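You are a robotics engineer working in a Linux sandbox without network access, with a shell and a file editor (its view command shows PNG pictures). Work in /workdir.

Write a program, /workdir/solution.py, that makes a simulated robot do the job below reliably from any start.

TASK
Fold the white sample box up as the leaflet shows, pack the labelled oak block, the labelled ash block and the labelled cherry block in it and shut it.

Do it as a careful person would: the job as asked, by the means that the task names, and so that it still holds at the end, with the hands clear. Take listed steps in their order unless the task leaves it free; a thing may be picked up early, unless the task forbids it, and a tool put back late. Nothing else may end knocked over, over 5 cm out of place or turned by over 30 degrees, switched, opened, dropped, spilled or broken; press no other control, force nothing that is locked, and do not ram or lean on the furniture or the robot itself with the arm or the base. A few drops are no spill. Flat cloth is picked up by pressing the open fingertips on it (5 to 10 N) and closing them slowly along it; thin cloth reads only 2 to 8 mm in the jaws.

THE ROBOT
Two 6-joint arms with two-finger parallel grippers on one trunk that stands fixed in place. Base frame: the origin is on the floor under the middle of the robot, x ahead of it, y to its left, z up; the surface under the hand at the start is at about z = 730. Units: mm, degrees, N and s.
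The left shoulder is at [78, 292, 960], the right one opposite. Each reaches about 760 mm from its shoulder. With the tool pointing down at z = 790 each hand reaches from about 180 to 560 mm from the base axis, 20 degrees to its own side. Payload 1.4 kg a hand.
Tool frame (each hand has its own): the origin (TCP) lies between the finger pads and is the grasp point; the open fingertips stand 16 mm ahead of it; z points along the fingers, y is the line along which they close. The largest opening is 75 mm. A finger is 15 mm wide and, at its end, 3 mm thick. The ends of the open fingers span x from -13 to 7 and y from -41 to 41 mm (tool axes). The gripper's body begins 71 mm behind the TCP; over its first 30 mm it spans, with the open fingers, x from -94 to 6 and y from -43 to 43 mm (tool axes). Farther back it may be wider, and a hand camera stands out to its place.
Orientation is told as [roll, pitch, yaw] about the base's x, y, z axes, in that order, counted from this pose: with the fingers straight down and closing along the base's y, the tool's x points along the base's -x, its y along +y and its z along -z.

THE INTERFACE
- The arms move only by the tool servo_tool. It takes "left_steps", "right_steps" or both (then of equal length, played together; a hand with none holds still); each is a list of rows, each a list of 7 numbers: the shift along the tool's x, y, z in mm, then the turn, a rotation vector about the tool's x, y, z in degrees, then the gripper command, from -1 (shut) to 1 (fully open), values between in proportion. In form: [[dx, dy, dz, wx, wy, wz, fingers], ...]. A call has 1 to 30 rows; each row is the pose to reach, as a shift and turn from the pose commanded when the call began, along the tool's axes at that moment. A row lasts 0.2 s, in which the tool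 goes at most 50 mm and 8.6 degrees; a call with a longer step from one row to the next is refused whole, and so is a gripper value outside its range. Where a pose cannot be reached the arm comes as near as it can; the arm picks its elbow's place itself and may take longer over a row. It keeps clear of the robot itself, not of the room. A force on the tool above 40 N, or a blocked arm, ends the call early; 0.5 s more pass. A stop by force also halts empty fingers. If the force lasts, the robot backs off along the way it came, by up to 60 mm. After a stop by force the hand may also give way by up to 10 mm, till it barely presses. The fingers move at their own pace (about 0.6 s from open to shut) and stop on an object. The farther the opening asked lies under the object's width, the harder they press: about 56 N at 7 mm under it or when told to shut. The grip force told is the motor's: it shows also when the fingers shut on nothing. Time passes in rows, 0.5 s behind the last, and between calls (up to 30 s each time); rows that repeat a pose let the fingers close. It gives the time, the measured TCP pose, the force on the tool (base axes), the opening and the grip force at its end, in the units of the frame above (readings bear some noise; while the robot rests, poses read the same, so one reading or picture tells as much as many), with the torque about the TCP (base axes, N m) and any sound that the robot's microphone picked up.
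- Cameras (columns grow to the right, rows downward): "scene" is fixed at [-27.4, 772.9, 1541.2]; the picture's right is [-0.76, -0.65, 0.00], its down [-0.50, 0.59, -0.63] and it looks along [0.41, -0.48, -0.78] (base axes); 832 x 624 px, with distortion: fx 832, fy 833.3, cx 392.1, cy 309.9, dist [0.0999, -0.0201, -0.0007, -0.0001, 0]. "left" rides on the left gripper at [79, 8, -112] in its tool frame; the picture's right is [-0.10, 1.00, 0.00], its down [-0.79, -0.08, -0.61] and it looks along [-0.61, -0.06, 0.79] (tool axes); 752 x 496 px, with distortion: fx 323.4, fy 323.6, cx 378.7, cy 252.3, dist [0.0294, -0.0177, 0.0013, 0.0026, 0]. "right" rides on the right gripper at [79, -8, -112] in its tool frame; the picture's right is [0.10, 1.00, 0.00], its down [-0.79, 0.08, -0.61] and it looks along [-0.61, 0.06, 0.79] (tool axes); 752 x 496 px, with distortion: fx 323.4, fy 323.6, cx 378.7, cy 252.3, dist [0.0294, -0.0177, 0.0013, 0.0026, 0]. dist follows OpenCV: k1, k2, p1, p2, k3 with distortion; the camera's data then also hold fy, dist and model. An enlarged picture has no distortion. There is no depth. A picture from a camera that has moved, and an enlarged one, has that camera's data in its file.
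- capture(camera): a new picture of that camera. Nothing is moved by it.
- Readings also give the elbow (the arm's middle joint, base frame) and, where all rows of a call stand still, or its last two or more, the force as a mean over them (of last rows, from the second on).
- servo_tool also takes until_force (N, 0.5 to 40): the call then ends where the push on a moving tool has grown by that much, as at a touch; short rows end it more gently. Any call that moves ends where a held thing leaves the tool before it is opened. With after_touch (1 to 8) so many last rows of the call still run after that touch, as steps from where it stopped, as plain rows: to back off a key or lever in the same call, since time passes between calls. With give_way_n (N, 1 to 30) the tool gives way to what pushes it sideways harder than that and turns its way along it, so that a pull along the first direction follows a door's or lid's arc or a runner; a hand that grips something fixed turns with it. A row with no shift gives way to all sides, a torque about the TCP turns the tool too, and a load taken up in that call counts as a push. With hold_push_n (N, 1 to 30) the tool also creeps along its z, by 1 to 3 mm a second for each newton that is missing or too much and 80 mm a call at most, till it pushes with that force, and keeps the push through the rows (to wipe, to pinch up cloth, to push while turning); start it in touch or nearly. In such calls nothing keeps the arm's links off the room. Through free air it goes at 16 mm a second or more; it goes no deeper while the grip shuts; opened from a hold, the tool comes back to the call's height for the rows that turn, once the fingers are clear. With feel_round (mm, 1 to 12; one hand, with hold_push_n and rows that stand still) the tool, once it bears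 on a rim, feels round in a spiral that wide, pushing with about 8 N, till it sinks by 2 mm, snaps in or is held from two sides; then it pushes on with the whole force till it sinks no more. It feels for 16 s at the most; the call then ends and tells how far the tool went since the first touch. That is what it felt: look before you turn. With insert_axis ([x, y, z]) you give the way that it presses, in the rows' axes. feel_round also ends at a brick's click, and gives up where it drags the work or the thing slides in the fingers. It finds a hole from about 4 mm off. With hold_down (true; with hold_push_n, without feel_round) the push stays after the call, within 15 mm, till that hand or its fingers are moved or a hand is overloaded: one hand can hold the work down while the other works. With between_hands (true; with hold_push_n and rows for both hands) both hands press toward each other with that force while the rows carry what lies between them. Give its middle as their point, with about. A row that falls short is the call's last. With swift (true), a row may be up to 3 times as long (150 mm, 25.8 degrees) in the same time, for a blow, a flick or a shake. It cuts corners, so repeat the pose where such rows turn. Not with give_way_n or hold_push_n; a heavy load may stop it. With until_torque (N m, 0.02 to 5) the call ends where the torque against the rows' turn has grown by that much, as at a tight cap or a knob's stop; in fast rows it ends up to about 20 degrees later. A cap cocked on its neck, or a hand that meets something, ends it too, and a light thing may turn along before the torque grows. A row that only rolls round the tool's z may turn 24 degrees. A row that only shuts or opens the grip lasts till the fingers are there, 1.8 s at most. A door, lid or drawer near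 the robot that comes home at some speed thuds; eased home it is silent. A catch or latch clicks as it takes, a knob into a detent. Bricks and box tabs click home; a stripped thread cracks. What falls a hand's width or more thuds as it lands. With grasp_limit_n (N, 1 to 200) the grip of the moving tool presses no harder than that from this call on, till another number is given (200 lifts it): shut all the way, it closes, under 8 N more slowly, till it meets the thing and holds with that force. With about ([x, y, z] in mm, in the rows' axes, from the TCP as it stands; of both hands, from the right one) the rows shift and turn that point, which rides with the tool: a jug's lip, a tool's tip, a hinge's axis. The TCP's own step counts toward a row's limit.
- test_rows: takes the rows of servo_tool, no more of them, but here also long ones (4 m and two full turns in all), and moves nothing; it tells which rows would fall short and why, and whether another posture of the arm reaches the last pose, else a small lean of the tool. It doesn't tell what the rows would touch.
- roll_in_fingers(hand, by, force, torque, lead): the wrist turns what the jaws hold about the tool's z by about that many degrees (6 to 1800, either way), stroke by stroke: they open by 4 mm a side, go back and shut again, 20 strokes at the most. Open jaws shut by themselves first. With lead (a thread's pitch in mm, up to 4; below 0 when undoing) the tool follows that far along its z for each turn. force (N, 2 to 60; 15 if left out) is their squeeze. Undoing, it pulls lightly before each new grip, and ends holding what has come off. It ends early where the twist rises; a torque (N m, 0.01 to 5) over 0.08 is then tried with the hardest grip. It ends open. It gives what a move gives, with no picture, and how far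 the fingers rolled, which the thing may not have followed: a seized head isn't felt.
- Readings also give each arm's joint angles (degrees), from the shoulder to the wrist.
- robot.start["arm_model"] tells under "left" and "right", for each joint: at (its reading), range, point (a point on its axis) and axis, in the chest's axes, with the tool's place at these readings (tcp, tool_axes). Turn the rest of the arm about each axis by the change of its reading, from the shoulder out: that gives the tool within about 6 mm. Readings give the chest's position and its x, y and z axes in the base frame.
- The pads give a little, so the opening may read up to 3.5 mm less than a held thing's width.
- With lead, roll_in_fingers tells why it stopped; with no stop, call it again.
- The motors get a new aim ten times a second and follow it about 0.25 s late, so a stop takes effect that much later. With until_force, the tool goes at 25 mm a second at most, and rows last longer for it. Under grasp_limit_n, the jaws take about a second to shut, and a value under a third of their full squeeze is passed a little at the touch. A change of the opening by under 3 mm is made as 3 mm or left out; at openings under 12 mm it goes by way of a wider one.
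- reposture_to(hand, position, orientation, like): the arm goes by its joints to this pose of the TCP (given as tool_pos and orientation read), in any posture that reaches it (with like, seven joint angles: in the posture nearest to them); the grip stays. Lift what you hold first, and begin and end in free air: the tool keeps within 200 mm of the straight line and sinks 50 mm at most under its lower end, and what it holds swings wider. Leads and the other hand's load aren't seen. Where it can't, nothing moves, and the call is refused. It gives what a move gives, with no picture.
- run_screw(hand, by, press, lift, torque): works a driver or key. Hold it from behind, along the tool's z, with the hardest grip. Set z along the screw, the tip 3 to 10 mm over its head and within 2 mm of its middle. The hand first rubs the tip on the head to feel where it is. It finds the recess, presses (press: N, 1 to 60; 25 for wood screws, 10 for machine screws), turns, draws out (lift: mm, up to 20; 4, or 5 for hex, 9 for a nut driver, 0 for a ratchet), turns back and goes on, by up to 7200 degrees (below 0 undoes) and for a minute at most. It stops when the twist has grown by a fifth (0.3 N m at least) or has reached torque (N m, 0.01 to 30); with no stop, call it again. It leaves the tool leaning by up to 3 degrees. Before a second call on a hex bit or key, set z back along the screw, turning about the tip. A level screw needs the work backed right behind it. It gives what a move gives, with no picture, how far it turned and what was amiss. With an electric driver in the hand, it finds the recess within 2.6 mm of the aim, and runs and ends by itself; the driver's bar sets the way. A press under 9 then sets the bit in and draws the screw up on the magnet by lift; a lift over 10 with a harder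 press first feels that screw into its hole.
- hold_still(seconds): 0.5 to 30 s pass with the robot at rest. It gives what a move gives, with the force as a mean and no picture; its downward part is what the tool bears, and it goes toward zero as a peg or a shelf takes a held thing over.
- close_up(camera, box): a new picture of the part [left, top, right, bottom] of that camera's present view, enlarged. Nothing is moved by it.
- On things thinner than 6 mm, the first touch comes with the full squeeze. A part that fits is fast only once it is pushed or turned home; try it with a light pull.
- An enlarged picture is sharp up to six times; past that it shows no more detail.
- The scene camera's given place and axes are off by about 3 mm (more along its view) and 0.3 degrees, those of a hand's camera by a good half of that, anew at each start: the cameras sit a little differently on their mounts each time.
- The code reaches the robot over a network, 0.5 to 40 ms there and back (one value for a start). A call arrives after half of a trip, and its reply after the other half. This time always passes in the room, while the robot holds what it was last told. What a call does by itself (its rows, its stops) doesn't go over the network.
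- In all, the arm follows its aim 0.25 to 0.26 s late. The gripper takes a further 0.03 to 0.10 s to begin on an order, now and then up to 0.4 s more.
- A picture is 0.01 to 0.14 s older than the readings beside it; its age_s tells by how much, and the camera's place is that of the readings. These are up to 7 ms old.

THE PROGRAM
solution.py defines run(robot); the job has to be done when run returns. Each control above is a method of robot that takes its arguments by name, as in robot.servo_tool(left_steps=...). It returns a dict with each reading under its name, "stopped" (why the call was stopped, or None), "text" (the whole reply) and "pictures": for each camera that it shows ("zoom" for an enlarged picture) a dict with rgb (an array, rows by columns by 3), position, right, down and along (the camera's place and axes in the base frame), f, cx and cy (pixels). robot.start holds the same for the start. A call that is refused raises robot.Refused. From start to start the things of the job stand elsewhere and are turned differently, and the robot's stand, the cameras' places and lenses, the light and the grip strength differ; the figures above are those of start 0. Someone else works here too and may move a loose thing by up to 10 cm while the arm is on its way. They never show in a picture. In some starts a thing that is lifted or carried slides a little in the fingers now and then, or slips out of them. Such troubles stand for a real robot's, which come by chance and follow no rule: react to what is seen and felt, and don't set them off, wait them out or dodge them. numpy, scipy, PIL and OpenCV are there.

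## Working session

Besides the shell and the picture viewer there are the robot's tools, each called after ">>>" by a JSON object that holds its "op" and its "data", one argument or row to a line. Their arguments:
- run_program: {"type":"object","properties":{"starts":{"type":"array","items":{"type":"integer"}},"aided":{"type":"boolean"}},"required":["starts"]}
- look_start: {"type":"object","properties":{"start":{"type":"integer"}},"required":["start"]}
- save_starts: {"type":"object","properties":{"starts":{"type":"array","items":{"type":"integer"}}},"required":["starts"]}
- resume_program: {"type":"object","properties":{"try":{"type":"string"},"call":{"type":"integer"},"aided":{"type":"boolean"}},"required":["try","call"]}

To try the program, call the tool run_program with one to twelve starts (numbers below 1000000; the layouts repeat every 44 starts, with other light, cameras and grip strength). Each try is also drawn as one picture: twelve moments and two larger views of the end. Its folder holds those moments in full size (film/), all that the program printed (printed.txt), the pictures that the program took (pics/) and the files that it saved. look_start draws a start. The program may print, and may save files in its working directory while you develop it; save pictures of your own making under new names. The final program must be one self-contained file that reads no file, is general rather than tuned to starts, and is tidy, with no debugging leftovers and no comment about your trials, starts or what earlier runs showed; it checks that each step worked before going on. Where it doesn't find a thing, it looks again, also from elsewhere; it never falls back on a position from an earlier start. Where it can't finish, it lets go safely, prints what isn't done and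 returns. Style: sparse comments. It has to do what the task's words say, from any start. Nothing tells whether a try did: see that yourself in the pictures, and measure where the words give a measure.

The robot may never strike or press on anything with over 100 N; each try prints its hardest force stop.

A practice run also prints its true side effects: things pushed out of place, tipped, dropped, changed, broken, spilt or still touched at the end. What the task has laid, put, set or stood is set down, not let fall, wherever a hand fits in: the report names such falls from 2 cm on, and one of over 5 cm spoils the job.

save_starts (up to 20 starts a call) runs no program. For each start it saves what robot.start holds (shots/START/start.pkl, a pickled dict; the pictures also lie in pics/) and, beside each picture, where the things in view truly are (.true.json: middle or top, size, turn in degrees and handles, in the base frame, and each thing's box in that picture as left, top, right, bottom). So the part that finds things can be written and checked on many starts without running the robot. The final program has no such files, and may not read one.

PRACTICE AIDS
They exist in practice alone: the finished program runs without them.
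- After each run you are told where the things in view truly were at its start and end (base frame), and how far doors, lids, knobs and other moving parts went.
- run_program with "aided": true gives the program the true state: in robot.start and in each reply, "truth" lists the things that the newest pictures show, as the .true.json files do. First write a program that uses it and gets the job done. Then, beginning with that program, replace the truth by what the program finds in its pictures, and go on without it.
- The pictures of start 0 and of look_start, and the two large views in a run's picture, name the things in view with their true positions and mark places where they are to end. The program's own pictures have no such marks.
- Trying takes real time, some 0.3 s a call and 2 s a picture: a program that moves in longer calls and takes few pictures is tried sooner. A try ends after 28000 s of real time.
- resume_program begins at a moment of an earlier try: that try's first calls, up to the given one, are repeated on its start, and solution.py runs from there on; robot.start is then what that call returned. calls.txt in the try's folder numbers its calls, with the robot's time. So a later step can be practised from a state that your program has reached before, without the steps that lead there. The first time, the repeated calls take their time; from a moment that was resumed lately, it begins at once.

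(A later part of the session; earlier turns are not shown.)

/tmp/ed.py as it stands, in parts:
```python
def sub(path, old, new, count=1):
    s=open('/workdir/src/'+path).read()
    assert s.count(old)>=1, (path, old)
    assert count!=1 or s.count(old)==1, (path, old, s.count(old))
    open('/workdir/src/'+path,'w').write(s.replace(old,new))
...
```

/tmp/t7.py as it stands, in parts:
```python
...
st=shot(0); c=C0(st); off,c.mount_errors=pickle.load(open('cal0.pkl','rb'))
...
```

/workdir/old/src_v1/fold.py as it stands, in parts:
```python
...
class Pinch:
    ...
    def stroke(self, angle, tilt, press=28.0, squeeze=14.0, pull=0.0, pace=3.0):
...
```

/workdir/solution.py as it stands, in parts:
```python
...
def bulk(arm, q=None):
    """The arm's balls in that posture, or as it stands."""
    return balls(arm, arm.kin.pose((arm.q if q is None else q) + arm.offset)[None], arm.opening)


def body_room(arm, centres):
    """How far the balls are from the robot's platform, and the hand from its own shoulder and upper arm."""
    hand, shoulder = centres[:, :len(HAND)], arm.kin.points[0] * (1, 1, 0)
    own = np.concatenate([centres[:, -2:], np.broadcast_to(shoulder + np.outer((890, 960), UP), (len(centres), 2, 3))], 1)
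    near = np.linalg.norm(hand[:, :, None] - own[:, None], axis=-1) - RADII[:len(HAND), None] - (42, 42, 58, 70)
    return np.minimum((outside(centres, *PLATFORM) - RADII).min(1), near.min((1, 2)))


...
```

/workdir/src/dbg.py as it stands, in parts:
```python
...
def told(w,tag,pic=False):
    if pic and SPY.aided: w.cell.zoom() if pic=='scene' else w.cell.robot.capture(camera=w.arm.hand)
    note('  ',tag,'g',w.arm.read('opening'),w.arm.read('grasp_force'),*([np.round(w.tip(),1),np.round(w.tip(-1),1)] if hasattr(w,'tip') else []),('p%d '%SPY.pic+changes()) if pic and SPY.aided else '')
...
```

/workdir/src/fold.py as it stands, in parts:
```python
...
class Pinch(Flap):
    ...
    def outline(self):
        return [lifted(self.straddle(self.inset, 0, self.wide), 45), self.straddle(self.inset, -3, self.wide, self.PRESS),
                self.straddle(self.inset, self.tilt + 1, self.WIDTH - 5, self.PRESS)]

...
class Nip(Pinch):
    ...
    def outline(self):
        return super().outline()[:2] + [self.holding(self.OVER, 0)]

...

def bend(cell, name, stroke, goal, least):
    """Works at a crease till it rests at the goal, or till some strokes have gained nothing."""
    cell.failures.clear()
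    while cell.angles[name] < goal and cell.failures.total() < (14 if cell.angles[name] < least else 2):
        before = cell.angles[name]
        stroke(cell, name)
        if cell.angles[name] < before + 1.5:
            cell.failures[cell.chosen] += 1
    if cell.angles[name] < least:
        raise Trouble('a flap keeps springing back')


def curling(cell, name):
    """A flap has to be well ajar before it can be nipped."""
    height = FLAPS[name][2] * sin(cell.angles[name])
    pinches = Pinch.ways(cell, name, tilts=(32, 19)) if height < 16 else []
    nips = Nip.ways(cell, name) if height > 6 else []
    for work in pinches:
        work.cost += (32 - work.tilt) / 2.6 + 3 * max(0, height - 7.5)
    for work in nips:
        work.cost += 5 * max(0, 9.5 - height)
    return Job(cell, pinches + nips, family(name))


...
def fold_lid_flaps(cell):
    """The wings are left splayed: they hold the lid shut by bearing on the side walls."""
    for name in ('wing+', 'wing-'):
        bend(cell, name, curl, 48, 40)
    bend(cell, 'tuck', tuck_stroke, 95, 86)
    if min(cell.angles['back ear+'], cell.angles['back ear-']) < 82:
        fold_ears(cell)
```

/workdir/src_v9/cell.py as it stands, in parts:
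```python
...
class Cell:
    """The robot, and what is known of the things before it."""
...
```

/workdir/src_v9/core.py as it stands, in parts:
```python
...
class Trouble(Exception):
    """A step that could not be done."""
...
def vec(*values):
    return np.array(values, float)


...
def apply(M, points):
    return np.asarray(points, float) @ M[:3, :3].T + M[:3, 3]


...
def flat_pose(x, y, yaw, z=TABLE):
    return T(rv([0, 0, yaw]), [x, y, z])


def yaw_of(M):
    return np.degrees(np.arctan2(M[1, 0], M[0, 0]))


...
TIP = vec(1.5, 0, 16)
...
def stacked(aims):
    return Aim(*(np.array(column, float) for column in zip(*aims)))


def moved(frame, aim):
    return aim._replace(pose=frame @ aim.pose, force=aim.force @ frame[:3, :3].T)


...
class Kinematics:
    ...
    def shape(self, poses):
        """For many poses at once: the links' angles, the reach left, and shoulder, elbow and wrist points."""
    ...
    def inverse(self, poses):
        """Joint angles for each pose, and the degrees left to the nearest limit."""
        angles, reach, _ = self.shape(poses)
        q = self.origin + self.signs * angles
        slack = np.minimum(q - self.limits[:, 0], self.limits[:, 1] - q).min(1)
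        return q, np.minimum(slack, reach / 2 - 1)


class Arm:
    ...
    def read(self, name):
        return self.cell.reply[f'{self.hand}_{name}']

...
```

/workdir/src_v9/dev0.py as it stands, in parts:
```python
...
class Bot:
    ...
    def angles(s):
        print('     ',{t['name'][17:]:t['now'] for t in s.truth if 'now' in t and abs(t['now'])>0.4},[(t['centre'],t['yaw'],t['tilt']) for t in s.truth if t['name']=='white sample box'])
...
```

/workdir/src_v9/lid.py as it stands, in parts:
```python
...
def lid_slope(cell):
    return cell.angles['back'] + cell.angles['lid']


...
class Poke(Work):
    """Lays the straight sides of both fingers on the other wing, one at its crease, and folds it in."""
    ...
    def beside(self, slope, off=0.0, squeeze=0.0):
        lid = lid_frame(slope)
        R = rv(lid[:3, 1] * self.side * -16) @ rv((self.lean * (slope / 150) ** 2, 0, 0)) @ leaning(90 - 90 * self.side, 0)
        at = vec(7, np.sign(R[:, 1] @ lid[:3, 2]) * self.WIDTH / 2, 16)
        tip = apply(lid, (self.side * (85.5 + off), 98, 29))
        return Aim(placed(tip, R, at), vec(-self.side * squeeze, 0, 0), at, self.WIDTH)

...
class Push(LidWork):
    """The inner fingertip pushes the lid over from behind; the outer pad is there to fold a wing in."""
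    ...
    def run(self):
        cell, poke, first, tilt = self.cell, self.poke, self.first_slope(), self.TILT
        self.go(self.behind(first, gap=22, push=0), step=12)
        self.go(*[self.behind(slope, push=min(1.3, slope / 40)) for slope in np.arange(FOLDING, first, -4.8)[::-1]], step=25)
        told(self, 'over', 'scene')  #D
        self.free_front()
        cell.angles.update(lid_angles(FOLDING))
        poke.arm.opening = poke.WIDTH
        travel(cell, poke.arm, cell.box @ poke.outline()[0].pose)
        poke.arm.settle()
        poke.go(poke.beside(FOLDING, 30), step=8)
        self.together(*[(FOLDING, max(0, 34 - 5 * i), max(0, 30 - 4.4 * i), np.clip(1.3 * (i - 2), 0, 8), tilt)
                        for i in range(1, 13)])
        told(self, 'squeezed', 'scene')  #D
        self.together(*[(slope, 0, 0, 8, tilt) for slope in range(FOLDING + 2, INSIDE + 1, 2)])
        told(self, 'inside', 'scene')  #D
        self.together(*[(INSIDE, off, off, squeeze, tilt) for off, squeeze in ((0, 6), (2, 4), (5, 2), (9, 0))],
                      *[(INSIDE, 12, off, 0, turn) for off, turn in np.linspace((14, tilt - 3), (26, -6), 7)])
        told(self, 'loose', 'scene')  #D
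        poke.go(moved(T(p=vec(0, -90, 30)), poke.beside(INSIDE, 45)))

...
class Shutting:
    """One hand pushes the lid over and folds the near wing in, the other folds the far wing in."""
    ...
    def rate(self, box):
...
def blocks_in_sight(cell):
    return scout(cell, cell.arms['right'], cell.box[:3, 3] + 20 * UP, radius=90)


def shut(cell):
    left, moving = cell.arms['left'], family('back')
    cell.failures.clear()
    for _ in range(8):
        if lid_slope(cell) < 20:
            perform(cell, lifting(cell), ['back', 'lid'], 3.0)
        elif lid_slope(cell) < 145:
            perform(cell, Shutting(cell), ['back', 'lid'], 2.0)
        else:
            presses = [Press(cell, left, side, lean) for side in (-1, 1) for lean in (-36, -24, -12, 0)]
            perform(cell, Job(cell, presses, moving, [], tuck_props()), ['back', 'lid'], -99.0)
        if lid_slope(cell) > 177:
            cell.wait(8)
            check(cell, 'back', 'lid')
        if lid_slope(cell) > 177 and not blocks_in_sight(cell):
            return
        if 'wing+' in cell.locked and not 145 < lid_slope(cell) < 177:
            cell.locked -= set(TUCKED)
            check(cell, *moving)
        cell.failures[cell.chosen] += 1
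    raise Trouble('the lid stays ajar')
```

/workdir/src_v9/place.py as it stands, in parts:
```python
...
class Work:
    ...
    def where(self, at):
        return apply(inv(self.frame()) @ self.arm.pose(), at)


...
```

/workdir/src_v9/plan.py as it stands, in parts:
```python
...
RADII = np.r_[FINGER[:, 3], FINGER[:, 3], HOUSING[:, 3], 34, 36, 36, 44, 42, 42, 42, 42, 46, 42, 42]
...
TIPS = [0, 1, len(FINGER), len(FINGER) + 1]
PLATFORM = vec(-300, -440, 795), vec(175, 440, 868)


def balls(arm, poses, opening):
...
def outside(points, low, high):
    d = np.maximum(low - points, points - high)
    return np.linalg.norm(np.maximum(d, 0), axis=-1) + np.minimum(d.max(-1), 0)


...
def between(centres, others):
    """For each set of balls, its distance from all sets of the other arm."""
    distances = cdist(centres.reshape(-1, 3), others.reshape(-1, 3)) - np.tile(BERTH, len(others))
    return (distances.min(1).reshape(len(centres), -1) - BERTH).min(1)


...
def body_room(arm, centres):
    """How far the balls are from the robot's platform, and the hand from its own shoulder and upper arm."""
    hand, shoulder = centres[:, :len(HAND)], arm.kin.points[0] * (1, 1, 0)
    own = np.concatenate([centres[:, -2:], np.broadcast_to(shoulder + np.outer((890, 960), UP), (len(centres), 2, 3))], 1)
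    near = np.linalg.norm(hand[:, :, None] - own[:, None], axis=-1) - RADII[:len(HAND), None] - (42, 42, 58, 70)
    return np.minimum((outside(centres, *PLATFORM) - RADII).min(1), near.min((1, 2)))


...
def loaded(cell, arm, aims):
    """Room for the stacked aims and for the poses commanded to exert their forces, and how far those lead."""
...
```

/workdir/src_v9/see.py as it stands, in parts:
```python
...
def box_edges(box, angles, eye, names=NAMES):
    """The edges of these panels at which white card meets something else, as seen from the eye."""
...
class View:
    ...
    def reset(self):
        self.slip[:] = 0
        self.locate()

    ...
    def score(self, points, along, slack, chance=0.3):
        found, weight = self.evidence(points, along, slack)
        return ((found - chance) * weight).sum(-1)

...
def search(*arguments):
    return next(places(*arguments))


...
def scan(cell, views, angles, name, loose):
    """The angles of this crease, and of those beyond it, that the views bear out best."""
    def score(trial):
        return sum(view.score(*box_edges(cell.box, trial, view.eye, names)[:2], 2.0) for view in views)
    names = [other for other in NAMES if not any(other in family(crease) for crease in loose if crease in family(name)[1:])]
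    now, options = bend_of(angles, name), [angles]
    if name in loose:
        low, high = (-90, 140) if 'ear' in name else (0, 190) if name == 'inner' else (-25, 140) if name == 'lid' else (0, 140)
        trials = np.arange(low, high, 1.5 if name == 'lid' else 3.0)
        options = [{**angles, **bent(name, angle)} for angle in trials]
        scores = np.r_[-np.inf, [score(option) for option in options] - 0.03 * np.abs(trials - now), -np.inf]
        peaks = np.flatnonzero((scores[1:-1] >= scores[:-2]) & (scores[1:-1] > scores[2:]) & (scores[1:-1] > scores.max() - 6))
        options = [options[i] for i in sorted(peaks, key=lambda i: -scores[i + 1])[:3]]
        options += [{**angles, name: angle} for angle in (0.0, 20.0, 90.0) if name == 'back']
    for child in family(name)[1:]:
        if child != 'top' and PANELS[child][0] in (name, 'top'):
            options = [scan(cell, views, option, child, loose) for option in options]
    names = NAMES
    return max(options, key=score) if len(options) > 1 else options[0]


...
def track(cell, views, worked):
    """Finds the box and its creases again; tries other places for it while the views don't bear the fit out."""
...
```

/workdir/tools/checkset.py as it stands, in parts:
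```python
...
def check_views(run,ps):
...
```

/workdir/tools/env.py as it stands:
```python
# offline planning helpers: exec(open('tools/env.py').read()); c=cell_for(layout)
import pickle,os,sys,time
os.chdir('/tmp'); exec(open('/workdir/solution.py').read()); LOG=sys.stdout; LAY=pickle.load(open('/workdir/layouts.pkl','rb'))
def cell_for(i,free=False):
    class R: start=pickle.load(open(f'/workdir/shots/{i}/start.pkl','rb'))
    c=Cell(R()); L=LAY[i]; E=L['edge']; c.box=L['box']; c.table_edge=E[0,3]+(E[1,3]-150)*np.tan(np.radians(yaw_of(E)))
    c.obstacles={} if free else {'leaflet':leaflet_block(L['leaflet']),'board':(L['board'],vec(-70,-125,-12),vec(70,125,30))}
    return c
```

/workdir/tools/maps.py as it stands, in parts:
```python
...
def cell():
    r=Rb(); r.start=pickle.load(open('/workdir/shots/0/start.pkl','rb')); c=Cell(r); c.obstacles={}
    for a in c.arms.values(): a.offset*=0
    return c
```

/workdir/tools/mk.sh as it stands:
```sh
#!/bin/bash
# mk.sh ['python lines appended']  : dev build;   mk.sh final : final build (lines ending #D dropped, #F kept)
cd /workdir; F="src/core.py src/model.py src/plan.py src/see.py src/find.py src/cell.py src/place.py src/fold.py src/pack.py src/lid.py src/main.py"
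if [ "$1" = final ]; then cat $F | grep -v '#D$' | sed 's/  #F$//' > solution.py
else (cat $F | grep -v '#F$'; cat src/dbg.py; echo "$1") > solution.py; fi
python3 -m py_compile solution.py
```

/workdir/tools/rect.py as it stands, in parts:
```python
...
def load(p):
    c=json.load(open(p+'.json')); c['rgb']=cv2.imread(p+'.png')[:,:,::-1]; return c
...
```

```bash
cd /workdir; cp -r src src_v10a; cat > /tmp/sc.py <<'EOF'
exec(open('/workdir/tools/env.py').read())
import types
for run,n in (('097_start51',1254),('097_start52',1086),('092_start37',973)):
    old=pickle.load(open(f'/workdir/runs/{run}/ck.pkl','rb')); st=pickle.loads(old['ck'][n])
    c=Cell(types.SimpleNamespace(start=old['start'])); vars(c).update(st['cell'])
    for h,a in c.arms.items(): vars(a).update(st['arms'][h])
    job=Shutting(c); out=[]
    for p in [(*c.box[:2,3],yaw_of(c.box)),(423,46,-17),(353,129,-7),(364,100,-18),(382,118,-9),(445,55,-15),(344,149,-10),(400,45,-18),(322,153,-7)]:
        ch=job.rate(flat_pose(*p)); out.append('%.0f(%s)'%(ch.score,ch.work and ch.work.poke.lean))
    print(run,*out)
EOF
python /tmp/sc.py
python - <<'EOF'
exec(open('/workdir/tools/ed.py').read())
sub('lid.py','''        tip = apply(lid, (self.side * (85.5 + off), 98, 29))
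''','''        # The lid sags back once the front wall is let go; and a flat wing could slip in between the fingers.
        tip = apply(lid, (self.side * (85.5 + off), 98, np.interp(off, (2, 14), (19, 12))))
''')
sub('lid.py','''        told(self, 'squeezed', 'scene')  #D
''','''        told(self, 'squeezed', 'scene')  #D
        if poke.where(TIP)[0] - self.where(TIP)[0] < 85:
            raise Trouble('the lid is not between the hands')
''')
sub('plan.py','''PLATFORM = vec(-300, -440, 795), vec(175, 440, 868)
''','''PLATFORM = vec(-300, -440, 795), vec(175, 440, 868)
MAST = vec(-30, 0, 950), vec(-30, 0, 1125)  # the robot keeps its arms 30 mm off this line
''')
sub('plan.py','''    """How far the balls are from the robot's platform, and the hand from its own shoulder and upper arm."""''',
'''    """How far the balls are from the robot's body, and the hand from its own shoulder and upper arm."""''')
sub('plan.py','''    return np.minimum((outside(centres, *PLATFORM) - RADII).min(1), near.min((1, 2)))
''','''    body = np.minimum(outside(centres, *PLATFORM), outside(centres, *MAST) - 30) - RADII
    return np.minimum(body.min(1), near.min((1, 2)))
''')
between('fold.py','def bend(cell','def curling','''def bend(cell, name, stroke, goal, least):
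    """Works at a crease till it rests at the goal, or till some strokes have gained nothing."""
    cell.failures.clear()
    spare = 2
    while cell.angles[name] < goal and spare and cell.failures.total() < 14:
        before = cell.angles[name]
        stroke(cell, name)
        if cell.angles[name] < before + 1.5:
            cell.failures[cell.chosen] += 1
            spare -= before >= least
    if cell.angles[name] < least:
        raise Trouble('a flap keeps springing back')


''')
sub('fold.py',"bend(cell, name, curl, 48, 40)","bend(cell, name, curl, 53, 42)")
EOF
tools/mk.sh; python /tmp/sc.py; grep -n "bend(cell" src/*.py
```

```text
097_start51 19(30) -6(70) 2(70) 24(70) -18(58) -27(70) 19(70) 15(70) 11(70)
097_start52 17(70) 17(70) 12(70) 23(70) 13(70) 3(70) 18(70) 19(70) 6(58)
092_start37 17(70) 8(70) 13(70) 22(70) 13(70) 3(70) 18(70) 10(58) 11(70)
097_start51 19(45) -13(70) 8(70) 23(70) -14(70) -35(70) 19(70) 4(70) 11(70)
097_start52 11(70) 8(70) 5(70) 12(70) 2(70) -8(70) 6(70) 11(70) 6(70)
092_start37 7(70) 8(70) 7(70) 11(70) 2(70) -8(70) 8(70) 10(70) 8(70)
src/fold.py:524:def bend(cell, name, stroke, goal, least):
src/fold.py:577:        bend(cell, name, side_stroke, 76, 68)
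src/fold.py:582:        bend(cell, name, ear_stroke, goal, goal - 12)
src/fold.py:641:        bend(cell, name, curl, 53, 42)
src/fold.py:642:    bend(cell, 'tuck', tuck_stroke, 95, 86)
```

```bash
cd /workdir; cat > /tmp/sc2.py <<'EOF'
exec(open('/workdir/tools/env.py').read())
import types
for run,n in (('097_start52',1086),):
    old=pickle.load(open(f'/workdir/runs/{run}/ck.pkl','rb')); st=pickle.loads(old['ck'][n])
    c=Cell(types.SimpleNamespace(start=old['start'])); vars(c).update(st['cell'])
    for h,a in c.arms.items(): vars(a).update(st['arms'][h])
    c.obstacles={}
    R=c.arms['right']; Lf=c.arms['left']
    for p in [(333,125,-12),(423,46,-17),(364,100,-18),(382,118,-9),(445,55,-15),(400,45,-18)]:
        box=flat_pose(*p); print(p)
        pu=Push(c,Lf,-1,-36); _,ahead,_=loaded(c,Lf,moved(box,stacked(pu.outline())))
        for lean in (58,70,82):
            pk=Poke(c,R,1,lean); a=moved(box,stacked(pk.outline())); m,led,lead=loaded(c,R,a)
            q,sl=R.kin.inverse(a.pose); reach=R.kin.shape(a.pose)[1]
            print('  ',lean,'margin',m.round(),'slack',sl.round(),'reach',reach.round(),'between',[round(between(ahead[[i-2]],led[[i]])[0]) for i in(-2,-1)],q[0].round())
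EOF
python /tmp/sc2.py; grep -n "Shutting\|lifting" src/*.py
```

```text
(333, 125, -12)
   58 margin [21. 85. 56. 82.] slack [11. 42. 28. 41.] reach [ 23. 126.  58. 148.] between [6, 5] [37. 59. 48. 44. 70. 70.]
   70 margin [50. 66. 85. 63.] slack [25. 33. 43. 32.] reach [ 52. 155.  87. 175.] between [9, 11] [36. 52. 66. 27. 67. 72.]
   82 margin [77. 42. 81. 32.] slack [39. 21. 41. 16.] reach [ 79. 165. 115. 183.] between [11, 16] [35. 48. 78. 11. 65. 75.]
(423, 46, -17)
   58 margin [-4. 86. 34. 88.] slack [-2. 43. 17. 44.] reach [ -2.  90.  36. 114.] between [4, 3] [24. 77. 14. 64. 66. 63.]
   70 margin [23. 77. 62. 76.] slack [11. 39. 31. 38.] reach [ 25. 120.  64. 143.] between [6, 9] [23. 60. 49. 37. 63. 65.]
   82 margin [49. 50. 88. 49.] slack [24. 25. 44. 24.] reach [ 51. 134.  90. 154.] between [8, 15] [22. 55. 65. 21. 59. 68.]
(364, 100, -18)
   58 margin [29. 82. 63. 79.] slack [14. 41. 31. 40.] reach [ 31. 135.  65. 156.] between [8, 8] [32. 56. 54. 41. 71. 71.]
   70 margin [58. 64. 83. 62.] slack [29. 32. 42. 31.] reach [ 60. 163.  94. 183.] between [11, 14] [31. 50. 69. 24. 68. 73.]
   82 margin [85. 38. 79. 28.] slack [42. 19. 40. 14.] reach [ 87. 173. 122. 191.] between [13, 19] [30. 46. 81.  9. 66. 76.]
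(382, 118, -9)
   58 margin [-25.  69.  13.  90.] slack [-13.  34.   6.  45.] reach [-23.  71.  15.  94.] between [-1, -2] [33. 77. 14. 63. 67. 64.]
   70 margin [ 2. 75. 40. 72.] slack [ 1. 37. 20. 36.] reach [  4. 101.  42. 123.] between [1, 4] [32. 71. 28. 47. 64. 67.]
   82 margin [28. 48. 67. 47.] slack [14. 24. 33. 24.] reach [ 30. 114.  69. 134.] between [4, 10] [32. 61. 53. 25. 60. 69.]
(445, 55, -15)
   58 margin [-34.  55.   5.  79.] slack [-17.  28.   3.  40.] reach [-32.  57.   7.  81.] between [0, 1] [24. 77. 14. 64. 66. 61.]
   70 margin [-7. 75. 33. 77.] slack [-4. 37. 16. 38.] reach [ -5.  88.  35. 111.] between [2, 6] [23. 79. 14. 56. 62. 63.]
   82 margin [18. 51. 58. 50.] slack [ 9. 25. 29. 25.] reach [ 20. 103.  60. 124.] between [4, 12] [22. 65. 46. 31. 58. 66.]
(400, 45, -18)
   58 margin [20. 88. 58. 90.] slack [10. 44. 29. 45.] reach [ 22. 117.  60. 141.] between [7, 6] [25. 59. 48. 46. 67. 65.]
   70 margin [48. 75. 86. 73.] slack [24. 38. 43. 36.] reach [ 50. 147.  88. 169.] between [9, 11] [24. 53. 65. 30. 64. 67.]
   82 margin [74. 48. 92. 37.] slack [37. 24. 46. 19.] reach [ 76. 159. 115. 179.] between [11, 17] [23. 49. 77. 14. 61. 69.]
src/lid.py:224:class Shutting:
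src/lid.py:247:def lifting(cell):
src/lid.py:261:            perform(cell, lifting(cell), ['back', 'lid'], 3.0)
src/lid.py:263:            perform(cell, Shutting(cell), ['back', 'lid'], 2.0)
src/pack.py:216:    arrange(cell, Both(packing, Both(lifting(cell), Shutting(cell))), 6.0)
```

```bash
cd /workdir; cat > /tmp/w.py <<'EOF'
exec(open('/workdir/tools/checkset.py').read())
def wing_outside(cell,views):
    out=[]
    for name in ('wing+','wing-'):
        sc=[(sum(view.score(*box_edges(cell.box,{**cell.angles,name:angle},view.eye,[name])[:2],2.0) for view in views),angle) for angle in range(-90,40,4)]
        out.append('%s %.0f@%d'%(name,*max(sc)))
    return out
for d in sorted(glob.glob('/workdir/runs/09[127]_start*')):
    L=open(d+'/log.txt').read().split('\n')
    if not any('== shutting' in l for l in L): continue
    ch=[l for l in L if re.match(r'\d+ check p',l)]; ps=[int(re.search(r'p(\d+)',l)[1]) for l in ch[-(4 if d.endswith('51') else 1):]]
    for n,c,views,truth in check_views(d.split('/')[-1],ps):
        fit=track(c,views,('back','lid')); 
        for v in views: v.reset()
        print(d[-12:],'slope %.0f share %.2f'%(lid_slope(c),fit.share),*wing_outside(c,views),flush=True)
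EOF
time python /tmp/w.py
```

```text
/091_start13 slope 178 share 0.86 wing+ -2@-90 wing- 1@-62
/091_start15 slope 178 share 0.84 wing+ -13@-90 wing- 16@-70
/091_start18 slope 177 share 0.88 wing+ -1@-90 wing- 10@-38
/091_start21 slope 176 share 0.81 wing+ 5@-90 wing- 3@-78
/091_start22 slope 178 share 0.90 wing+ 3@-74 wing- 8@-74
/091_start24 slope 179 share 0.86 wing+ -6@30 wing- 8@-50
/091_start25 slope 178 share 0.83 wing+ -4@-90 wing- 5@-62
/091_start27 slope 178 share 0.88 wing+ -15@-86 wing- 11@-66
/091_start29 slope 178 share 0.86 wing+ -1@-90 wing- 0@-42
/091_start31 slope 178 share 0.86 wing+ 1@-90 wing- 14@-62
/091_start32 slope 178 share 0.84 wing+ -3@-70 wing- 8@-58
/091_start72 slope 178 share 0.85 wing+ 1@-90 wing- 0@-66
/092_start36 slope 179 share 0.84 wing+ -2@-90 wing- 9@-90
/092_start37 slope 180 share 0.84 wing+ -2@-90 wing- 6@-90
/092_start38 slope 178 share 0.79 wing+ -2@-90 wing- 2@-58
/092_start39 slope 178 share 0.87 wing+ 3@-82 wing- 2@-58
/092_start42 slope 179 share 0.81 wing+ -3@-90 wing- 2@-86
/092_start43 slope 178 share 0.85 wing+ 7@-90 wing- 1@-62
/092_start49 slope 178 share 0.85 wing+ 3@-90 wing- 4@-62
/092_start58 slope 178 share 0.85 wing+ -13@14 wing- 10@-66
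/092_start60 slope 177 share 0.82 wing+ -13@-90 wing- 3@-58
/092_start70 slope 181 share 0.84 wing+ 20@-86 wing- 6@-50
/092_start85 slope 177 share 0.85 wing+ -8@-90 wing- 6@-58
97_start2204 slope 179 share 0.81 wing+ -2@-66 wing- 8@-58
/097_start51 slope 177 share 0.79 wing+ 24@-54 wing- 3@-90
/097_start51 slope 175 share 0.87 wing+ 23@-38 wing- 15@-54
/097_start51 slope 175 share 0.87 wing+ 22@-34 wing- 14@-54
/097_start51 slope 176 share 0.74 wing+ 32@-58 wing- 5@-58
/097_start52 slope 178 share 0.82 wing+ -11@-90 wing- 1@-86
/097_start53 slope 178 share 0.85 wing+ -1@-90 wing- 8@-62
/097_start54 slope 179 share 0.81 wing+ -3@-90 wing- 7@-62
/097_start55 slope 179 share 0.84 wing+ -12@-90 wing- 6@-50
/097_start56 slope 178 share 0.77 wing+ 3@-90 wing- 3@-58
/097_start63 slope 178 share 0.88 wing+ -4@-66 wing- 10@-70
/097_start64 slope 179 share 0.83 wing+ 3@-70 wing- -0@-70
/097_start67 slope 178 share 0.84 wing+ -2@-90 wing- 8@-58
/097_start74 slope 181 share 0.83 wing+ 5@-82 wing- 8@-62
/097_start77 slope 179 share 0.82 wing+ -4@26 wing- 5@-46
real	3m33.174s
user	3m36.505s
sys	0m0.653s
```

```bash
cd /workdir; for d in runs/09[127]_start*; do echo -n "${d:5} "; awk '/DO Push/{on=1} on&&/ check p/' $d/log.txt | grep -o "back~[0-9.]*+-[0-9.]* lid~[0-9.-]*" | sed 's/back~//; s/+-[0-9.]* lid~/+/' | bc | tr '\n' ' '; grep -c "DO Press" $d/log.txt; done; grep -n "inv\|lid_angles\|lid_slope" src/dbg.py | head -3; grep -n "^def lid_slope" -A2 solution.py
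```

```text
091_start13 0
091_start15 0
091_start18 0
091_start21 1
091_start22 0
091_start24 0
091_start25 0
091_start27 0
091_start29 0
091_start31 0
091_start32 0
091_start72 0
092_start36 0
092_start37 0
092_start38 0
092_start39 0
092_start42 0
092_start43 0
092_start49 0
092_start58 0
092_start60 0
092_start61 0
092_start70 0
092_start85 0
097_start2204 0
097_start51 0
097_start52 0
097_start53 0
097_start54 0
097_start55 0
097_start56 0
097_start63 0
097_start64 0
097_start67 0
097_start74 0
097_start77 0
48:    D=inv(last)@c.box; note('  glance p%d'%SPY.pic,np.r_[D[:2,3],yaw_of(D)],'sup %.0f %.2f'%support(c,views[:1]))
2570:def lid_slope(cell):
2571-    return cell.angles['back'] + cell.angles['lid']
2572-bash: bc: command not found
bash: bc: command not found
bash: bc: command not found
bash: bc: command not found
bash: bc: command not found
bash: bc: command not found
bash: bc: command not found
bash: bc: command not found
bash: bc: command not found
bash: bc: command not found
bash: bc: command not found
bash: bc: command not found
bash: bc: command not found
bash: bc: command not found
bash: bc: command not found
bash: bc: command not found
bash: bc: command not found
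bash: bc: command not found
bash: bc: command not found
bash: bc: command not found
bash: bc: command not found
bash: bc: command not found
bash: bc: command not found
bash: bc: command not found
bash: bc: command not found
bash: bc: command not found
bash: bc: command not found
bash: bc: command not found
bash: bc: command not found
bash: bc: command not found
bash: bc: command not found
bash: bc: command not found
bash: bc: command not found
bash: bc: command not found
bash: bc: command not found
bash: bc: command not found
```

```bash
cd /workdir; python - <<'EOF'
import glob,re
for d in sorted(glob.glob('runs/09[127]_start*')):
    L=open(d+'/log.txt').read().split('\n'); on=False; out=[]
    for l in L:
        if 'DO Push' in l: on=True
        if 'DO Press' in l: out.append('PRESS')
        m=re.search(r'check p.*back~([\d.]+)\S* lid~([-\d.]+)',l)
        if on and m: out.append('%.0f+%.0f=%.1f'%(float(m[1]),float(m[2]),float(m[1])+float(m[2])))
    print(d[5:].replace('_start','/'),*out[-4:])
EOF
```

```text
091/13 94+84=178.1 94+84=178.1
091/15 89+89=177.4 89+89=177.4
091/18 94+84=178.4 91+86=177.5
091/21 93+83=175.7 PRESS 94+85=178.7 91+88=179.1
091/22 92+86=177.9 93+85=178.1
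091/24 31+-1=30.4 95+88=182.9 92+88=179.9 91+86=177.5
091/25 93+85=178.1 93+85=178.0
091/27 91+87=178.0 91+87=178.0
091/29 92+86=177.8 92+86=177.9
091/31 94+84=178.3 94+84=178.3
091/32 93+87=179.7 95+83=177.9
091/72 92+86=177.9 93+85=178.1
092/36 92+90=182.0 91+91=182.0
092/37 38+10=48.4 39+10=48.2 88+90=177.9 88+92=179.9
092/38 97+82=178.6 92+86=177.9
092/39 91+87=177.5 91+86=177.7
092/42 110+70=180.2 102+78=179.3
092/43 92+86=177.9 94+84=177.9
092/49 93+85=177.9 92+86=177.8
092/58 93+85=178.1 92+86=178.0
092/60 92+85=177.4 92+85=177.4
092/61
092/70 89+90=178.7 88+92=179.9 88+92=180.2
092/85 91+86=177.1 91+86=177.1
097/2204 96+84=179.6 100+79=179.0
097/51 90+85=174.2 90+101=190.8 90+86=176.4 90+101=190.5
097/52 36+16=52.5 35+17=52.6 94+84=177.5 96+82=177.9
097/53 92+86=177.6 92+85=177.4
097/54 96+82=178.8 95+84=178.7
097/55 91+87=178.4 91+87=178.1
097/56 93+85=177.7 94+84=177.8
097/63 89+88=177.5 89+88=177.5
097/64 101+78=179.2 102+78=179.1
097/67 93+85=178.1 94+84=177.9
097/74 108+72=179.6 110+70=179.7
097/77 99+80=179.0 99+80=179.2
```

```bash
cd /workdir; python - <<'EOF'
exec(open('/workdir/tools/ed.py').read())
sub('see.py',"""        low, high = (-90, 140) if 'ear' in name else (0, 190) if name == 'inner' else (-25, 140) if name == 'lid' else (0, 140)
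""","""        ranges = {'inner': (0, 190), 'lid': (-25, min(140, 185 - angles['back']))}
        low, high = ranges.get(name, (-90, 140) if 'ear' in name else (0, 140))
""")
sub('lid.py',"""        if lid_slope(cell) > 177 and not blocks_in_sight(cell):
""","""        if 177 < lid_slope(cell) < 185 and not blocks_in_sight(cell):
""")
EOF
python - <<'EOF'
import glob,re
for d in sorted(glob.glob('/workdir/runs/09[127]_start*')):
    L=open(d+'/log.txt').read().split('\n')
    for i,l in enumerate(L):
        if 'TROUBLE' in l and 'stopped' in l and not d.endswith('51'):
            ctx=(['     calib']+[x for x in L[:i] if ' DO ' in x or 'carry' in x or ' pack' in x or 'slide ' in x])[-1]
            print(d[14:].replace('_start','/'),ctx[:60],'|',L[i-2][:60],'|',L[i-1][:110])
EOF
```

```text
091/15 642 DO Nip wing+ left [0.0, -1.0, 0.0, 0.0] score 27 at [361 | 649    touch left -0.2 2.4 | 652   !! stopped in row 21 (left hand): the force on the tool passed its limit at 40 
091/25 534   carry left side- (0, 1, 0) 28 1.0 | 542    wall g 2.2 55.4  | 547   !! w 1 (row 1: the arm can't take that pose from this posture; short by 0.0 mm and 4.0 degrees)
091/27 90 DO Nip side- left [0.0, -1.0, 0.0, 0.0] score 27 at [483. | 97    touch left -0.3 -0.8 | 101   !! stopped in row 1 (left hand): the force on the tool passed its limit at 40  
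091/27 732 DO Pinch wing+ left [-30.0, -1.0, 0.0, 32.0] score 19 at | 741    shut g 62.3 11.9 [38.7 -2. ] [-23.6   0.6]  | 743   !! stopped in row 18 (left hand): the arm was blocked (hand on something outsi 
091/31 755 DO Nip wing- left [-30.0, -1.0, 0.0, 0.0] score 24 at [4 | 763    touch left -0.0 1.2 | 766   !! stopped in row 21 (left hand): the force on the tool passed its limit at 40 
091/72 703 DO Nip wing+ left [0.0, -1.0, 0.0, 0.0] score 26 at [338 | 712    touch left 0.3 -1.7 | 715   !! stopped in row 19 (left hand): the force on the tool passed its limit at 40 
092/37 942 DO Lift  left [1.0, 8.0] score 15 hold [-25.  -83.2] [ 0 | 960    up g 2.5 15.0 p275 back=79 inner=92 lid=4 wing+=83 bo | 965   !! n: row 6 (row 6: joint 6 at its end (1 is at the shoulder); short by 22.0 mm and 0.0 degrees)
092/42 153 DO Nip side- left [-30.0, -1.0, 0.0, 0.0] score 24 at [3 | 166   !! stopped in row 6 (left hand): the held thing left t | 167   !! stopped in row 4 (left hand): the force on the tool passed its limit at 40  
092/43 862 DO Nip tuck left [0.0, -1.0, 0.0, 0.0] score 27 at [365. | 874   !! stopped in row 21 (left hand): the held thing left  | 876   !! stopped in row 3 (left hand): the force on the tool passed its limit at 40  
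092/58 107 DO Nip side- left [-60.0, -1.0, 0.0, 0.0] score 24 at [4 | 113    touch left -0.5 -0.5 | 116   !! stopped in row 24 (left hand): the force on the tool passed its limit at 40 
092/70 90 DO Nip side- left [0.0, 1.0, 0.0, 0.0] score 27 at [508.  | 97    touch left -0.2 1.2 | 100   !! stopped in row 24 (left hand): the force on the tool passed its limit at 40 
097/52 156 DO Nip side- left [60.0, 1.0, 0.0, 0.0] score 23 at [344 | 165    touch left 0.2 2.8 | 168   !! stopped in row 18 (left hand): the force on the tool passed its limit at 40 
097/53 108 DO Nip side- left [-30.0, -1.0, 0.0, 0.0] score 26 at [3 | 117   !! stopped in row 18 (left hand): the held thing left  | 118   !! stopped in row 5 (left hand): the force on the tool passed its limit at 40  
097/53 129 DO Nip side- left [0.0, -1.0, 0.0, 0.0] score 27 at [401 | 142   !! stopped in row 4 (left hand): the held thing left t | 143   !! stopped in row 4 (left hand): the held thing left the tool; the commanded p 
097/53 153 DO Nip side- left [0.0, -1.0, 0.0, 0.0] score 27 at [417 | 161    touch left 0.5 1.9 | 164   !! stopped in row 14 (left hand): the force on the tool passed its limit at 40 
097/56 616 DO Roll front right [-20.0, 1.0, 20.0, 12.0] score 15 ho | 693    stroked g 8.5 55.8 [ 1.2 11. ] [-7.3 11.1] p219  | 694   !! stopped in row 2 (right hand): the force on the tool passed its limit at 40 click, click
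097/64 196 DO Nip side- left [30.0, 1.0, 0.0, 0.0] score 25 at [388 | 205    touch left 0.8 0.4 | 208   !! stopped in row 15 (left hand): the force on the tool passed its limit at 40 
097/77 581 DO Roll front right [-20.0, 1.0, 20.0, 12.0] score 10 ho | 626    hard g 8.5 58.0 [ 1.4 16.3] [-7.1 16.3] p195 top=71 i | 629   !!  row 15 (row 15: joint 4 at its end (1 is at the shoulder); short by 19.0 mm and 5.0 degrees)
```

```bash
cd /workdir; tools/mk.sh; python - <<'EOF'
import glob,re
for d in sorted(glob.glob('/workdir/runs/09[127]_start*')+glob.glob('/workdir/runs/089_start*')):
    L=open(d+'/log.txt').read().split('\n'); on=False; out=[]
    for i,l in enumerate(L):
        if '== packing' in l: on=True
        if '== shutting' in l: on=False
        if on and ('TROUBLE' in l or '!!' in l or 'SETBACK' in l): out.append(l[:75])
    if out: print(d[14:].replace('_start','/'),*out,sep=' | ')
EOF
cat src/pack.py
```

```text
089/3 | 894   !! stopped in row 4 (right hand): the held thing left the tool; the c | 894 TROUBLE the right arm was stopped
089/5 | 781   !! stopped in row 6 (right hand): the held thing left the tool; the c | 781 TROUBLE the right arm was stopped | 803   !! stopped in row 6 (right hand): the held thing left the tool; the c | 803 TROUBLE the right arm was stopped
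091/29 | 957 TROUBLE a block has moved
092/61 | 1233 SETBACK Traceback (most recent call last): | 1262 TROUBLE a block has moved | 1284 TROUBLE a block has moved | 1600 SETBACK Traceback (most recent call last): | 1630 TROUBLE a block has moved | 1673 TROUBLE a block has moved | 1967 SETBACK Traceback (most recent call last):

# ---------------------------------------------------------------- packing

PLACES = (53.0, -53.0, 0.0)
GRASP_HEIGHT = 2.5
HOOK_DEPTH = 11.0
PALM = vec(9, 0, -58)  # the gripper's edge, behind which its camera sees nothing


def block_grasp(flip, lean, along=0.0):
    """The tool's pose in the block's axes: jaws across it, leaning along it."""
    return placed((along, 0, GRASP_HEIGHT - BLOCK[2] / 2), leaning(90 - 90 * flip, flip * lean), sole(flip * lean))


def place_of(u):
    return flat_pose(u, 2, 90, CARD + BLOCK[2] / 2)


class Put(Work):
    """Stands for setting the blocks down in the box."""

    def __init__(self, cell, arm, flip, lean):
        super().__init__(cell, arm, flip, lean)
        self.grasp = block_grasp(flip, lean)

    def outline(self):
        return [lifted(Aim(place_of(u) @ self.grasp, opening=46.0), height) for u in PLACES[:2] for height in (40, 75)]


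def ferry(start, end, count=7):
    """Level poses from above one place of a block to above another."""
    turn, heights = wrap(yaw_of(end) - yaw_of(start)), np.linspace(start[2, 3] + 60, end[2, 3] + 72, count)
    return [flat_pose(*blend(start, end, share)[:2, 3], yaw_of(start) + turn * share, max(height, TABLE + 84))
            for share, height in zip(np.linspace(0, 1, count), heights)]


def plan_ferry(cell, arm, block, goal):
    """The best way to take the block to the goal: its room, the block's poses on the way, and the grasp."""
    options, card, dice = [], cell.card(), np.random.default_rng(cell.failures.total())
    for start in (block.pose, block.pose @ flat_pose(0, 0, 180, 0)):
        way = np.array([start, *ferry(start, goal), goal])
        for flip, lean, along in product((1, -1), range(-48, 49, 12), (0, -25, 25)):
            grasp = block_grasp(flip, lean, along)
            poses = way @ grasp
            # An arm that is all but stretched out shakes.
            margin = min(room(cell, arm, poses, 60.0, at_block=True).min(), arm.kin.shape(poses)[1].min() - 9)
            if margin > 0:
                margin = min(margin, 2 * apart(balls(arm, poses, 46.0), card).min() + 20)
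            merit = 16 + capped(margin) - abs(lean) / 5 - abs(along) / 4 + dice.uniform(0, 5 * cell.failures.total())
            options.append((margin - 3 if margin < 3 else merit, way, grasp))
    return max(options, key=lambda option: option[0])


def sight_block(cell, arm, block):
    """Where the block lies as seen from the hand that hovers over it."""
    cell.wait()
    seen = blocks_in(cell, cell.look(arm.hand), block.pose[:3, 3], 90)
    label = apply(block.pose, (LABEL_PLACE, 0, 0))
    for other in seen:
        if np.linalg.norm(apply(other.pose, (LABEL_PLACE, 0, 0)) - label) < 22:
            turn = wrap(yaw_of(other.pose) - yaw_of(block.pose), 180)
            if abs(turn) < 8:
                return T(p=apply(other.pose, (LABEL_PLACE, 0, 0)) - label) @ about(label, UP * turn)
    raise Trouble('a block has moved')


def slide_in_jaws(view, held):
    """How far the block has got along its length from the place `held` in the tool's axes, going by its label's rim."""
    pose, rim = view.carrier @ held, gathered(edges_of(mirrored([(25, -9), (25, 9)]), spacing=3))
    shifts = np.array(list(product(range(-60, 61, 2), (-2, -1, 0, 1, 2), np.arange(-6, 6.1, 0.75))))
    points = apply(pose, rim.points * (1, 1, 0) + (LABEL_PLACE, 0, BLOCK[2] / 2) + shifts[:, None])
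    pixels, normals = view.spots(points, rim.along @ pose[:3, :3].T)[:2]
    logs = np.log(cv2.GaussianBlur(view.rgb.astype(np.float32), (0, 0), 1.0) + 25)
    inner, outer = (cv2.remap(logs[..., 2] - logs[..., 0], np.float32(pixels + side * normals), None, cv2.INTER_LINEAR)
                    for side in (1.5, -1.5))
    seen = (pixels[..., 1] > 4) & (pixels[..., 1] < view.project(apply(view.carrier, PALM))[0][1])
    scores = (np.clip((inner - outer) / 0.15 - 0.3, -0.3, 1) * seen).sum(1) - np.abs(shifts[:, 0]) / 20
    note('   label', shifts[scores.argmax()], scores.max().round())  #D
    return shifts[scores.argmax(), 0] * pose[:3, 0]


class Hand(Work):
    """Handles a block; its aims are in base axes."""

    def frame(self):
        return T(p=UP * self.arm.floor)

    def holding(self):
        return abs(self.arm.read('opening') - BLOCK[1]) < 5

    def set_down(self, aim):
        self.stand(aim, 4)
        self.arm.laden, loose = False, aim._replace(opening=self.arm.read('opening') + 8)
        self.go(aim)
        self.go(loose, hold=2)
        self.go(lifted(loose, 75), step=12)


def pack_block(cell, arm, block, way, grasp):
    hand, pick = Hand(cell, arm), Aim(way[0] @ grasp, opening=66.0)
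    bring(cell, arm, lifted(pick, 60), *[Aim(pose @ grasp, opening=66.0) for pose in way])
    pick = moved(sight_block(cell, arm, block), pick)
    hand.go(lifted(pick, 22), ease=True)
    arm.settle()
    hand.touch(lifted(pick, -GRASP_HEIGHT), 6)
    hand.go(pick, step=3, hold=1)
    arm.grip(0.0, hold=2, grasp_limit_n=40)
    note('   held', arm.read('opening'), arm.read('grasp_force'))  #D
    if not hand.holding():
        raise Trouble('the block is not in the jaws')
    pick, arm.laden = pick._replace(opening=0.0), True
    *over, put = [Aim(pose @ grasp, opening=0.0) for pose in way[1:]]
    try:
        hand.go(lifted(pick, 20), *over, ease=True)
        arm.settle()
        if not hand.holding():
            raise Trouble('the block has slipped out')
        cell.wait()
        slide = slide_in_jaws(cell.look(arm.hand), inv(way[0] @ grasp) @ block.pose)
        note('   slide p%d' % SPY.pic, slide, (arm.pose() @ inv(way[0] @ grasp) @ block.pose)[:3, 3], SPY.blocks.get(block.name))  #D
        if np.linalg.norm(slide) > 12:
            put = moved(T(p=-slide), put)
            if apart(balls(arm, put.pose[None], 46.0), cell.card()).min() < -10:
                raise Trouble('the block is held too far off its middle')
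            hand.go(lifted(put, 72), ease=True)
        hand.set_down(put)
    except Trouble:
        if arm.laden and hand.holding():
            hand.go(Aim(raised(arm.pose(), 85)), over[0])
            hand.set_down(pick)
        raise


def plan_relay(cell, arm, block, goal):
    """The best way to a free place on the table, from where a new grasp takes the block to the goal."""
    options, card = [(-99.0, None, None)], cell.card(above=-9)
    for y, x in product(range(-40, -350, -60), (400, 340, 460)):
        place = flat_pose(x, y, yaw_of(goal), TABLE + BLOCK[2] / 2)
        corners = apply(place, [(u, v, 0) for u in (-55, 0, 55) for v in (-45, 45)])
        margins = [outside(apply(inv(frame), corners), low, high).min() for frame, low, high in cell.obstacles.values()]
        if min(*margins, cdist(corners, card).min() - 30, corners[:, 0].min() - cell.table_edge) > 20:
            score, way, grasp = plan_ferry(cell, arm, block, place)
            if score > 0 and options[-1][0] < 30:
                options.append((min(score, plan_ferry(cell, arm, block._replace(pose=place), goal)[0]), way, grasp))
    return max(options, key=lambda option: option[0])


def plan_hook(cell, arm, block, others):
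    """The best place for the fingertips behind the nearer half of the block's far side, and the way from there."""
    frame = max((block.pose, block.pose @ flat_pose(0, 0, 180, 0)),
                key=lambda pose: pose[:3, 1] @ (pose[:3, 3] - arm.kin.points[0]))
    way, options, outward = -62 * frame[:3, 1], [], frame[:3, 0] @ unit(frame[:3, 3] - arm.kin.points[0])
    for u, heading, lean, spin in product((-40, -28, 28, 40), range(30, 151, 15), range(0, 61, 5), (0, -25, 25, -50, 50)):
        behind = rv(UP * heading) @ (HOOK_DEPTH * sin(lean) / cos(lean), 0, 0) + (u, BLOCK[1] / 2 + 10, BLOCK[2] / 2 - HOOK_DEPTH)
        merit = -lean / 6 - abs(heading - 90) / 15 - abs(spin) / 10 - abs(u) / 10 - u * outward / 4
        options.append((merit, frame @ placed(behind, leaning(heading, lean) @ rv(UP * spin), sole(lean))))
    merits, starts = map(np.array, zip(*options))
    board, margins = cell.obstacles['board'][0], []
    for shift in (30 * UP, NONE, way / 2, way, way + 30 * UP):
        poses = T(p=shift) @ starts
        centres = balls(arm, poses, 0.0)
        margins += [room(cell, arm, poses, 0.0, at_block=True), arm.kin.shape(poses)[1] - 9, apart(centres, cell.card())]
        for pose, size in [(board, BOARD * (1, 1, 2)), *((other.pose, BLOCK) for other in others)]:
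            margins.append(np.delete(outside(apply(inv(pose), centres), -size / 2, size / 2) - RADII, TIPS, 1).min(1) * 2 + 4)
    margin = np.min(margins, 0)
    best = np.argmax(merits + np.minimum(margin, 12) + 4 * np.minimum(margin, 3))
    note('   hook', round(margin[best]), np.argmin(margins, 0)[best] % (len(margins) // 5), starts[best][:3, 2], starts[best][:3, 0], apply(inv(frame) @ starts[best], sole(9)), way)  #D
    return Aim(starts[best], NONE, sole(9), 0.0), way


def hook_block(cell, arm, block, others):
    """Draws one end of a block that lies too far to be grasped nearer."""
    hand, (aim, way) = Hand(cell, arm), plan_hook(cell, arm, block, others)
    bring(cell, arm, lifted(aim, 30), aim, moved(T(p=way), aim))
    hand.go(lifted(aim, 18), step=15, ease=True)
    arm.settle()
    hand.go(aim, step=4)
    note('   down', hand.where(aim.at) - apply(aim.pose, aim.at))  #D
    stroke = [moved(T(p=way * share), aim) for share in np.linspace(0.1, 1, 8)]
    hand.follow(*stroke)
    note('   drawn', hand.where(aim.at) - apply(stroke[-1].pose, aim.at), arm.force)  #D
    hand.go(lifted(stroke[-1], 30), step=8)


def take_stock(cell):
    """The blocks in the box and those elsewhere; looks farther afield till all are found."""
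    box, board = cell.box[:3, 3], cell.obstacles['board'][0][:3, 3]
    left, right = cell.arms.values()
    blocks, earlier = [], []
    for arm, spot, radius in [(right, box, 90), (right, board, 130), (left, box, 90), (right, (box + board) / 2, 130),
                              (right, board, 200), (right, box, 90), (left, apply(cell.box, (0, 150, 0)), 200)]:
        other = cell.other(arm)
        if apart(bulk(other), spot + np.outer((50, 150, 250), UP)) < 110:
            park(cell, other)
        blocks = distinct(blocks + scout(cell, arm, spot + 20 * UP, earlier[2:], radius))
        earlier.append(arm.q)
        if len(blocks) >= len(BLOCKS):
            break
    inside = [np.abs(apply(inv(cell.box), block.pose[:3, 3])[:2]).max() < 75 for block in blocks]
    return [b for b, x in zip(blocks, inside) if x], [b for b, x in zip(blocks, inside) if not x]


def free_place(cell, packed):
    """Where across the box the next block goes: in the middle of the widest gap, or at its outer end."""
    spans = sorted((u.min(), u.max()) for block in packed
                   for u in [apply(inv(cell.box) @ block.pose, [(x, y, 0) for x in (-55, 55) for y in (-21, 21)])[:, 0]])
    ends = [-85.0, *np.ravel(spans), 85.0]
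    low, high = max(zip(ends[::2], ends[1::2]), key=lambda pair: pair[1] - pair[0])
    return PLACES[0] if high == 85 and low < 24 else PLACES[1] if low == -85 and high > -24 else (low + high) / 2, high - low


def pack(cell):
    arm = cell.arms['right']
    packing = Job(cell, [Put(cell, arm, flip, lean) for flip in (1, -1) for lean in (12, 24)])
    cell.failures.clear()
    arrange(cell, Both(packing, Both(lifting(cell), Shutting(cell))), 6.0)
    for _ in range(16):
        checkpoint(cell)  #D
        packed, loose = take_stock(cell)
        if len(packed) >= len(BLOCKS):
            return
        if not loose:
            continue
        u, width = free_place(cell, packed)
        if width < BLOCK[1] + 8:
            block = max(packed, key=lambda block: abs(wrap(yaw_of(inv(cell.box) @ block.pose) - 90, 180))
                        + np.abs(apply(inv(cell.box), block.pose[:3, 3])[0] - PLACES).min())
            loose, (u, width) = [block], free_place(cell, [other for other in packed if other is not block])
        loose.sort(key=lambda block: list(BLOCKS).index(block.name))
        goal = cell.box @ place_of(u)
        plans = [(block, *plan_ferry(cell, arm, block, goal)) for block in loose]
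        block, score, way, grasp = max(plans, key=lambda plan: min(plan[1], 18))
        note('pack', len(packed), len(loose), block.name, round(score), 'u %.0f' % u, grasp[:3, 2], grasp[:3, 3])  #D
        if score < 0:
            score, way, grasp = plan_relay(cell, arm, block, goal)
            note('  relay', round(score), score > 0 and way[-1][:3, 3])  #D
        if score >= 0:
            cell.failures[block.name] += not attempt(cell, lambda: pack_block(cell, arm, block, way, grasp))
        else:
            attempt(cell, lambda: hook_block(cell, arm, block, [other for other in loose if other is not block]))
    raise Trouble('%d of the blocks are in the box' % len(packed))
```

```bash
cd /workdir; tools/mk.sh; tail -3 solution.py | cut -c1-100; python - <<'EOF'
exec(open('/workdir/tools/env.py').read())
c=cell_for(7)
for h,a in c.arms.items(): print(h, body_room(a,bulk(a,a.rest)), body_room(a,bulk(a)))
m=[]
for i in range(44):
    c=cell_for(i); m.append([round(float(body_room(a,bulk(a))[0])) for a in c.arms.values()])
print(np.min(m,0))
EOF
```

```text
def trust(c):
    if TRUST and SPY.aided and c.failures: c.angles.update({n:SPY.ang[n] for n in family('front')})

left [93.9] [134.7]
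right [93.9] [100.1]
[73 67]
```

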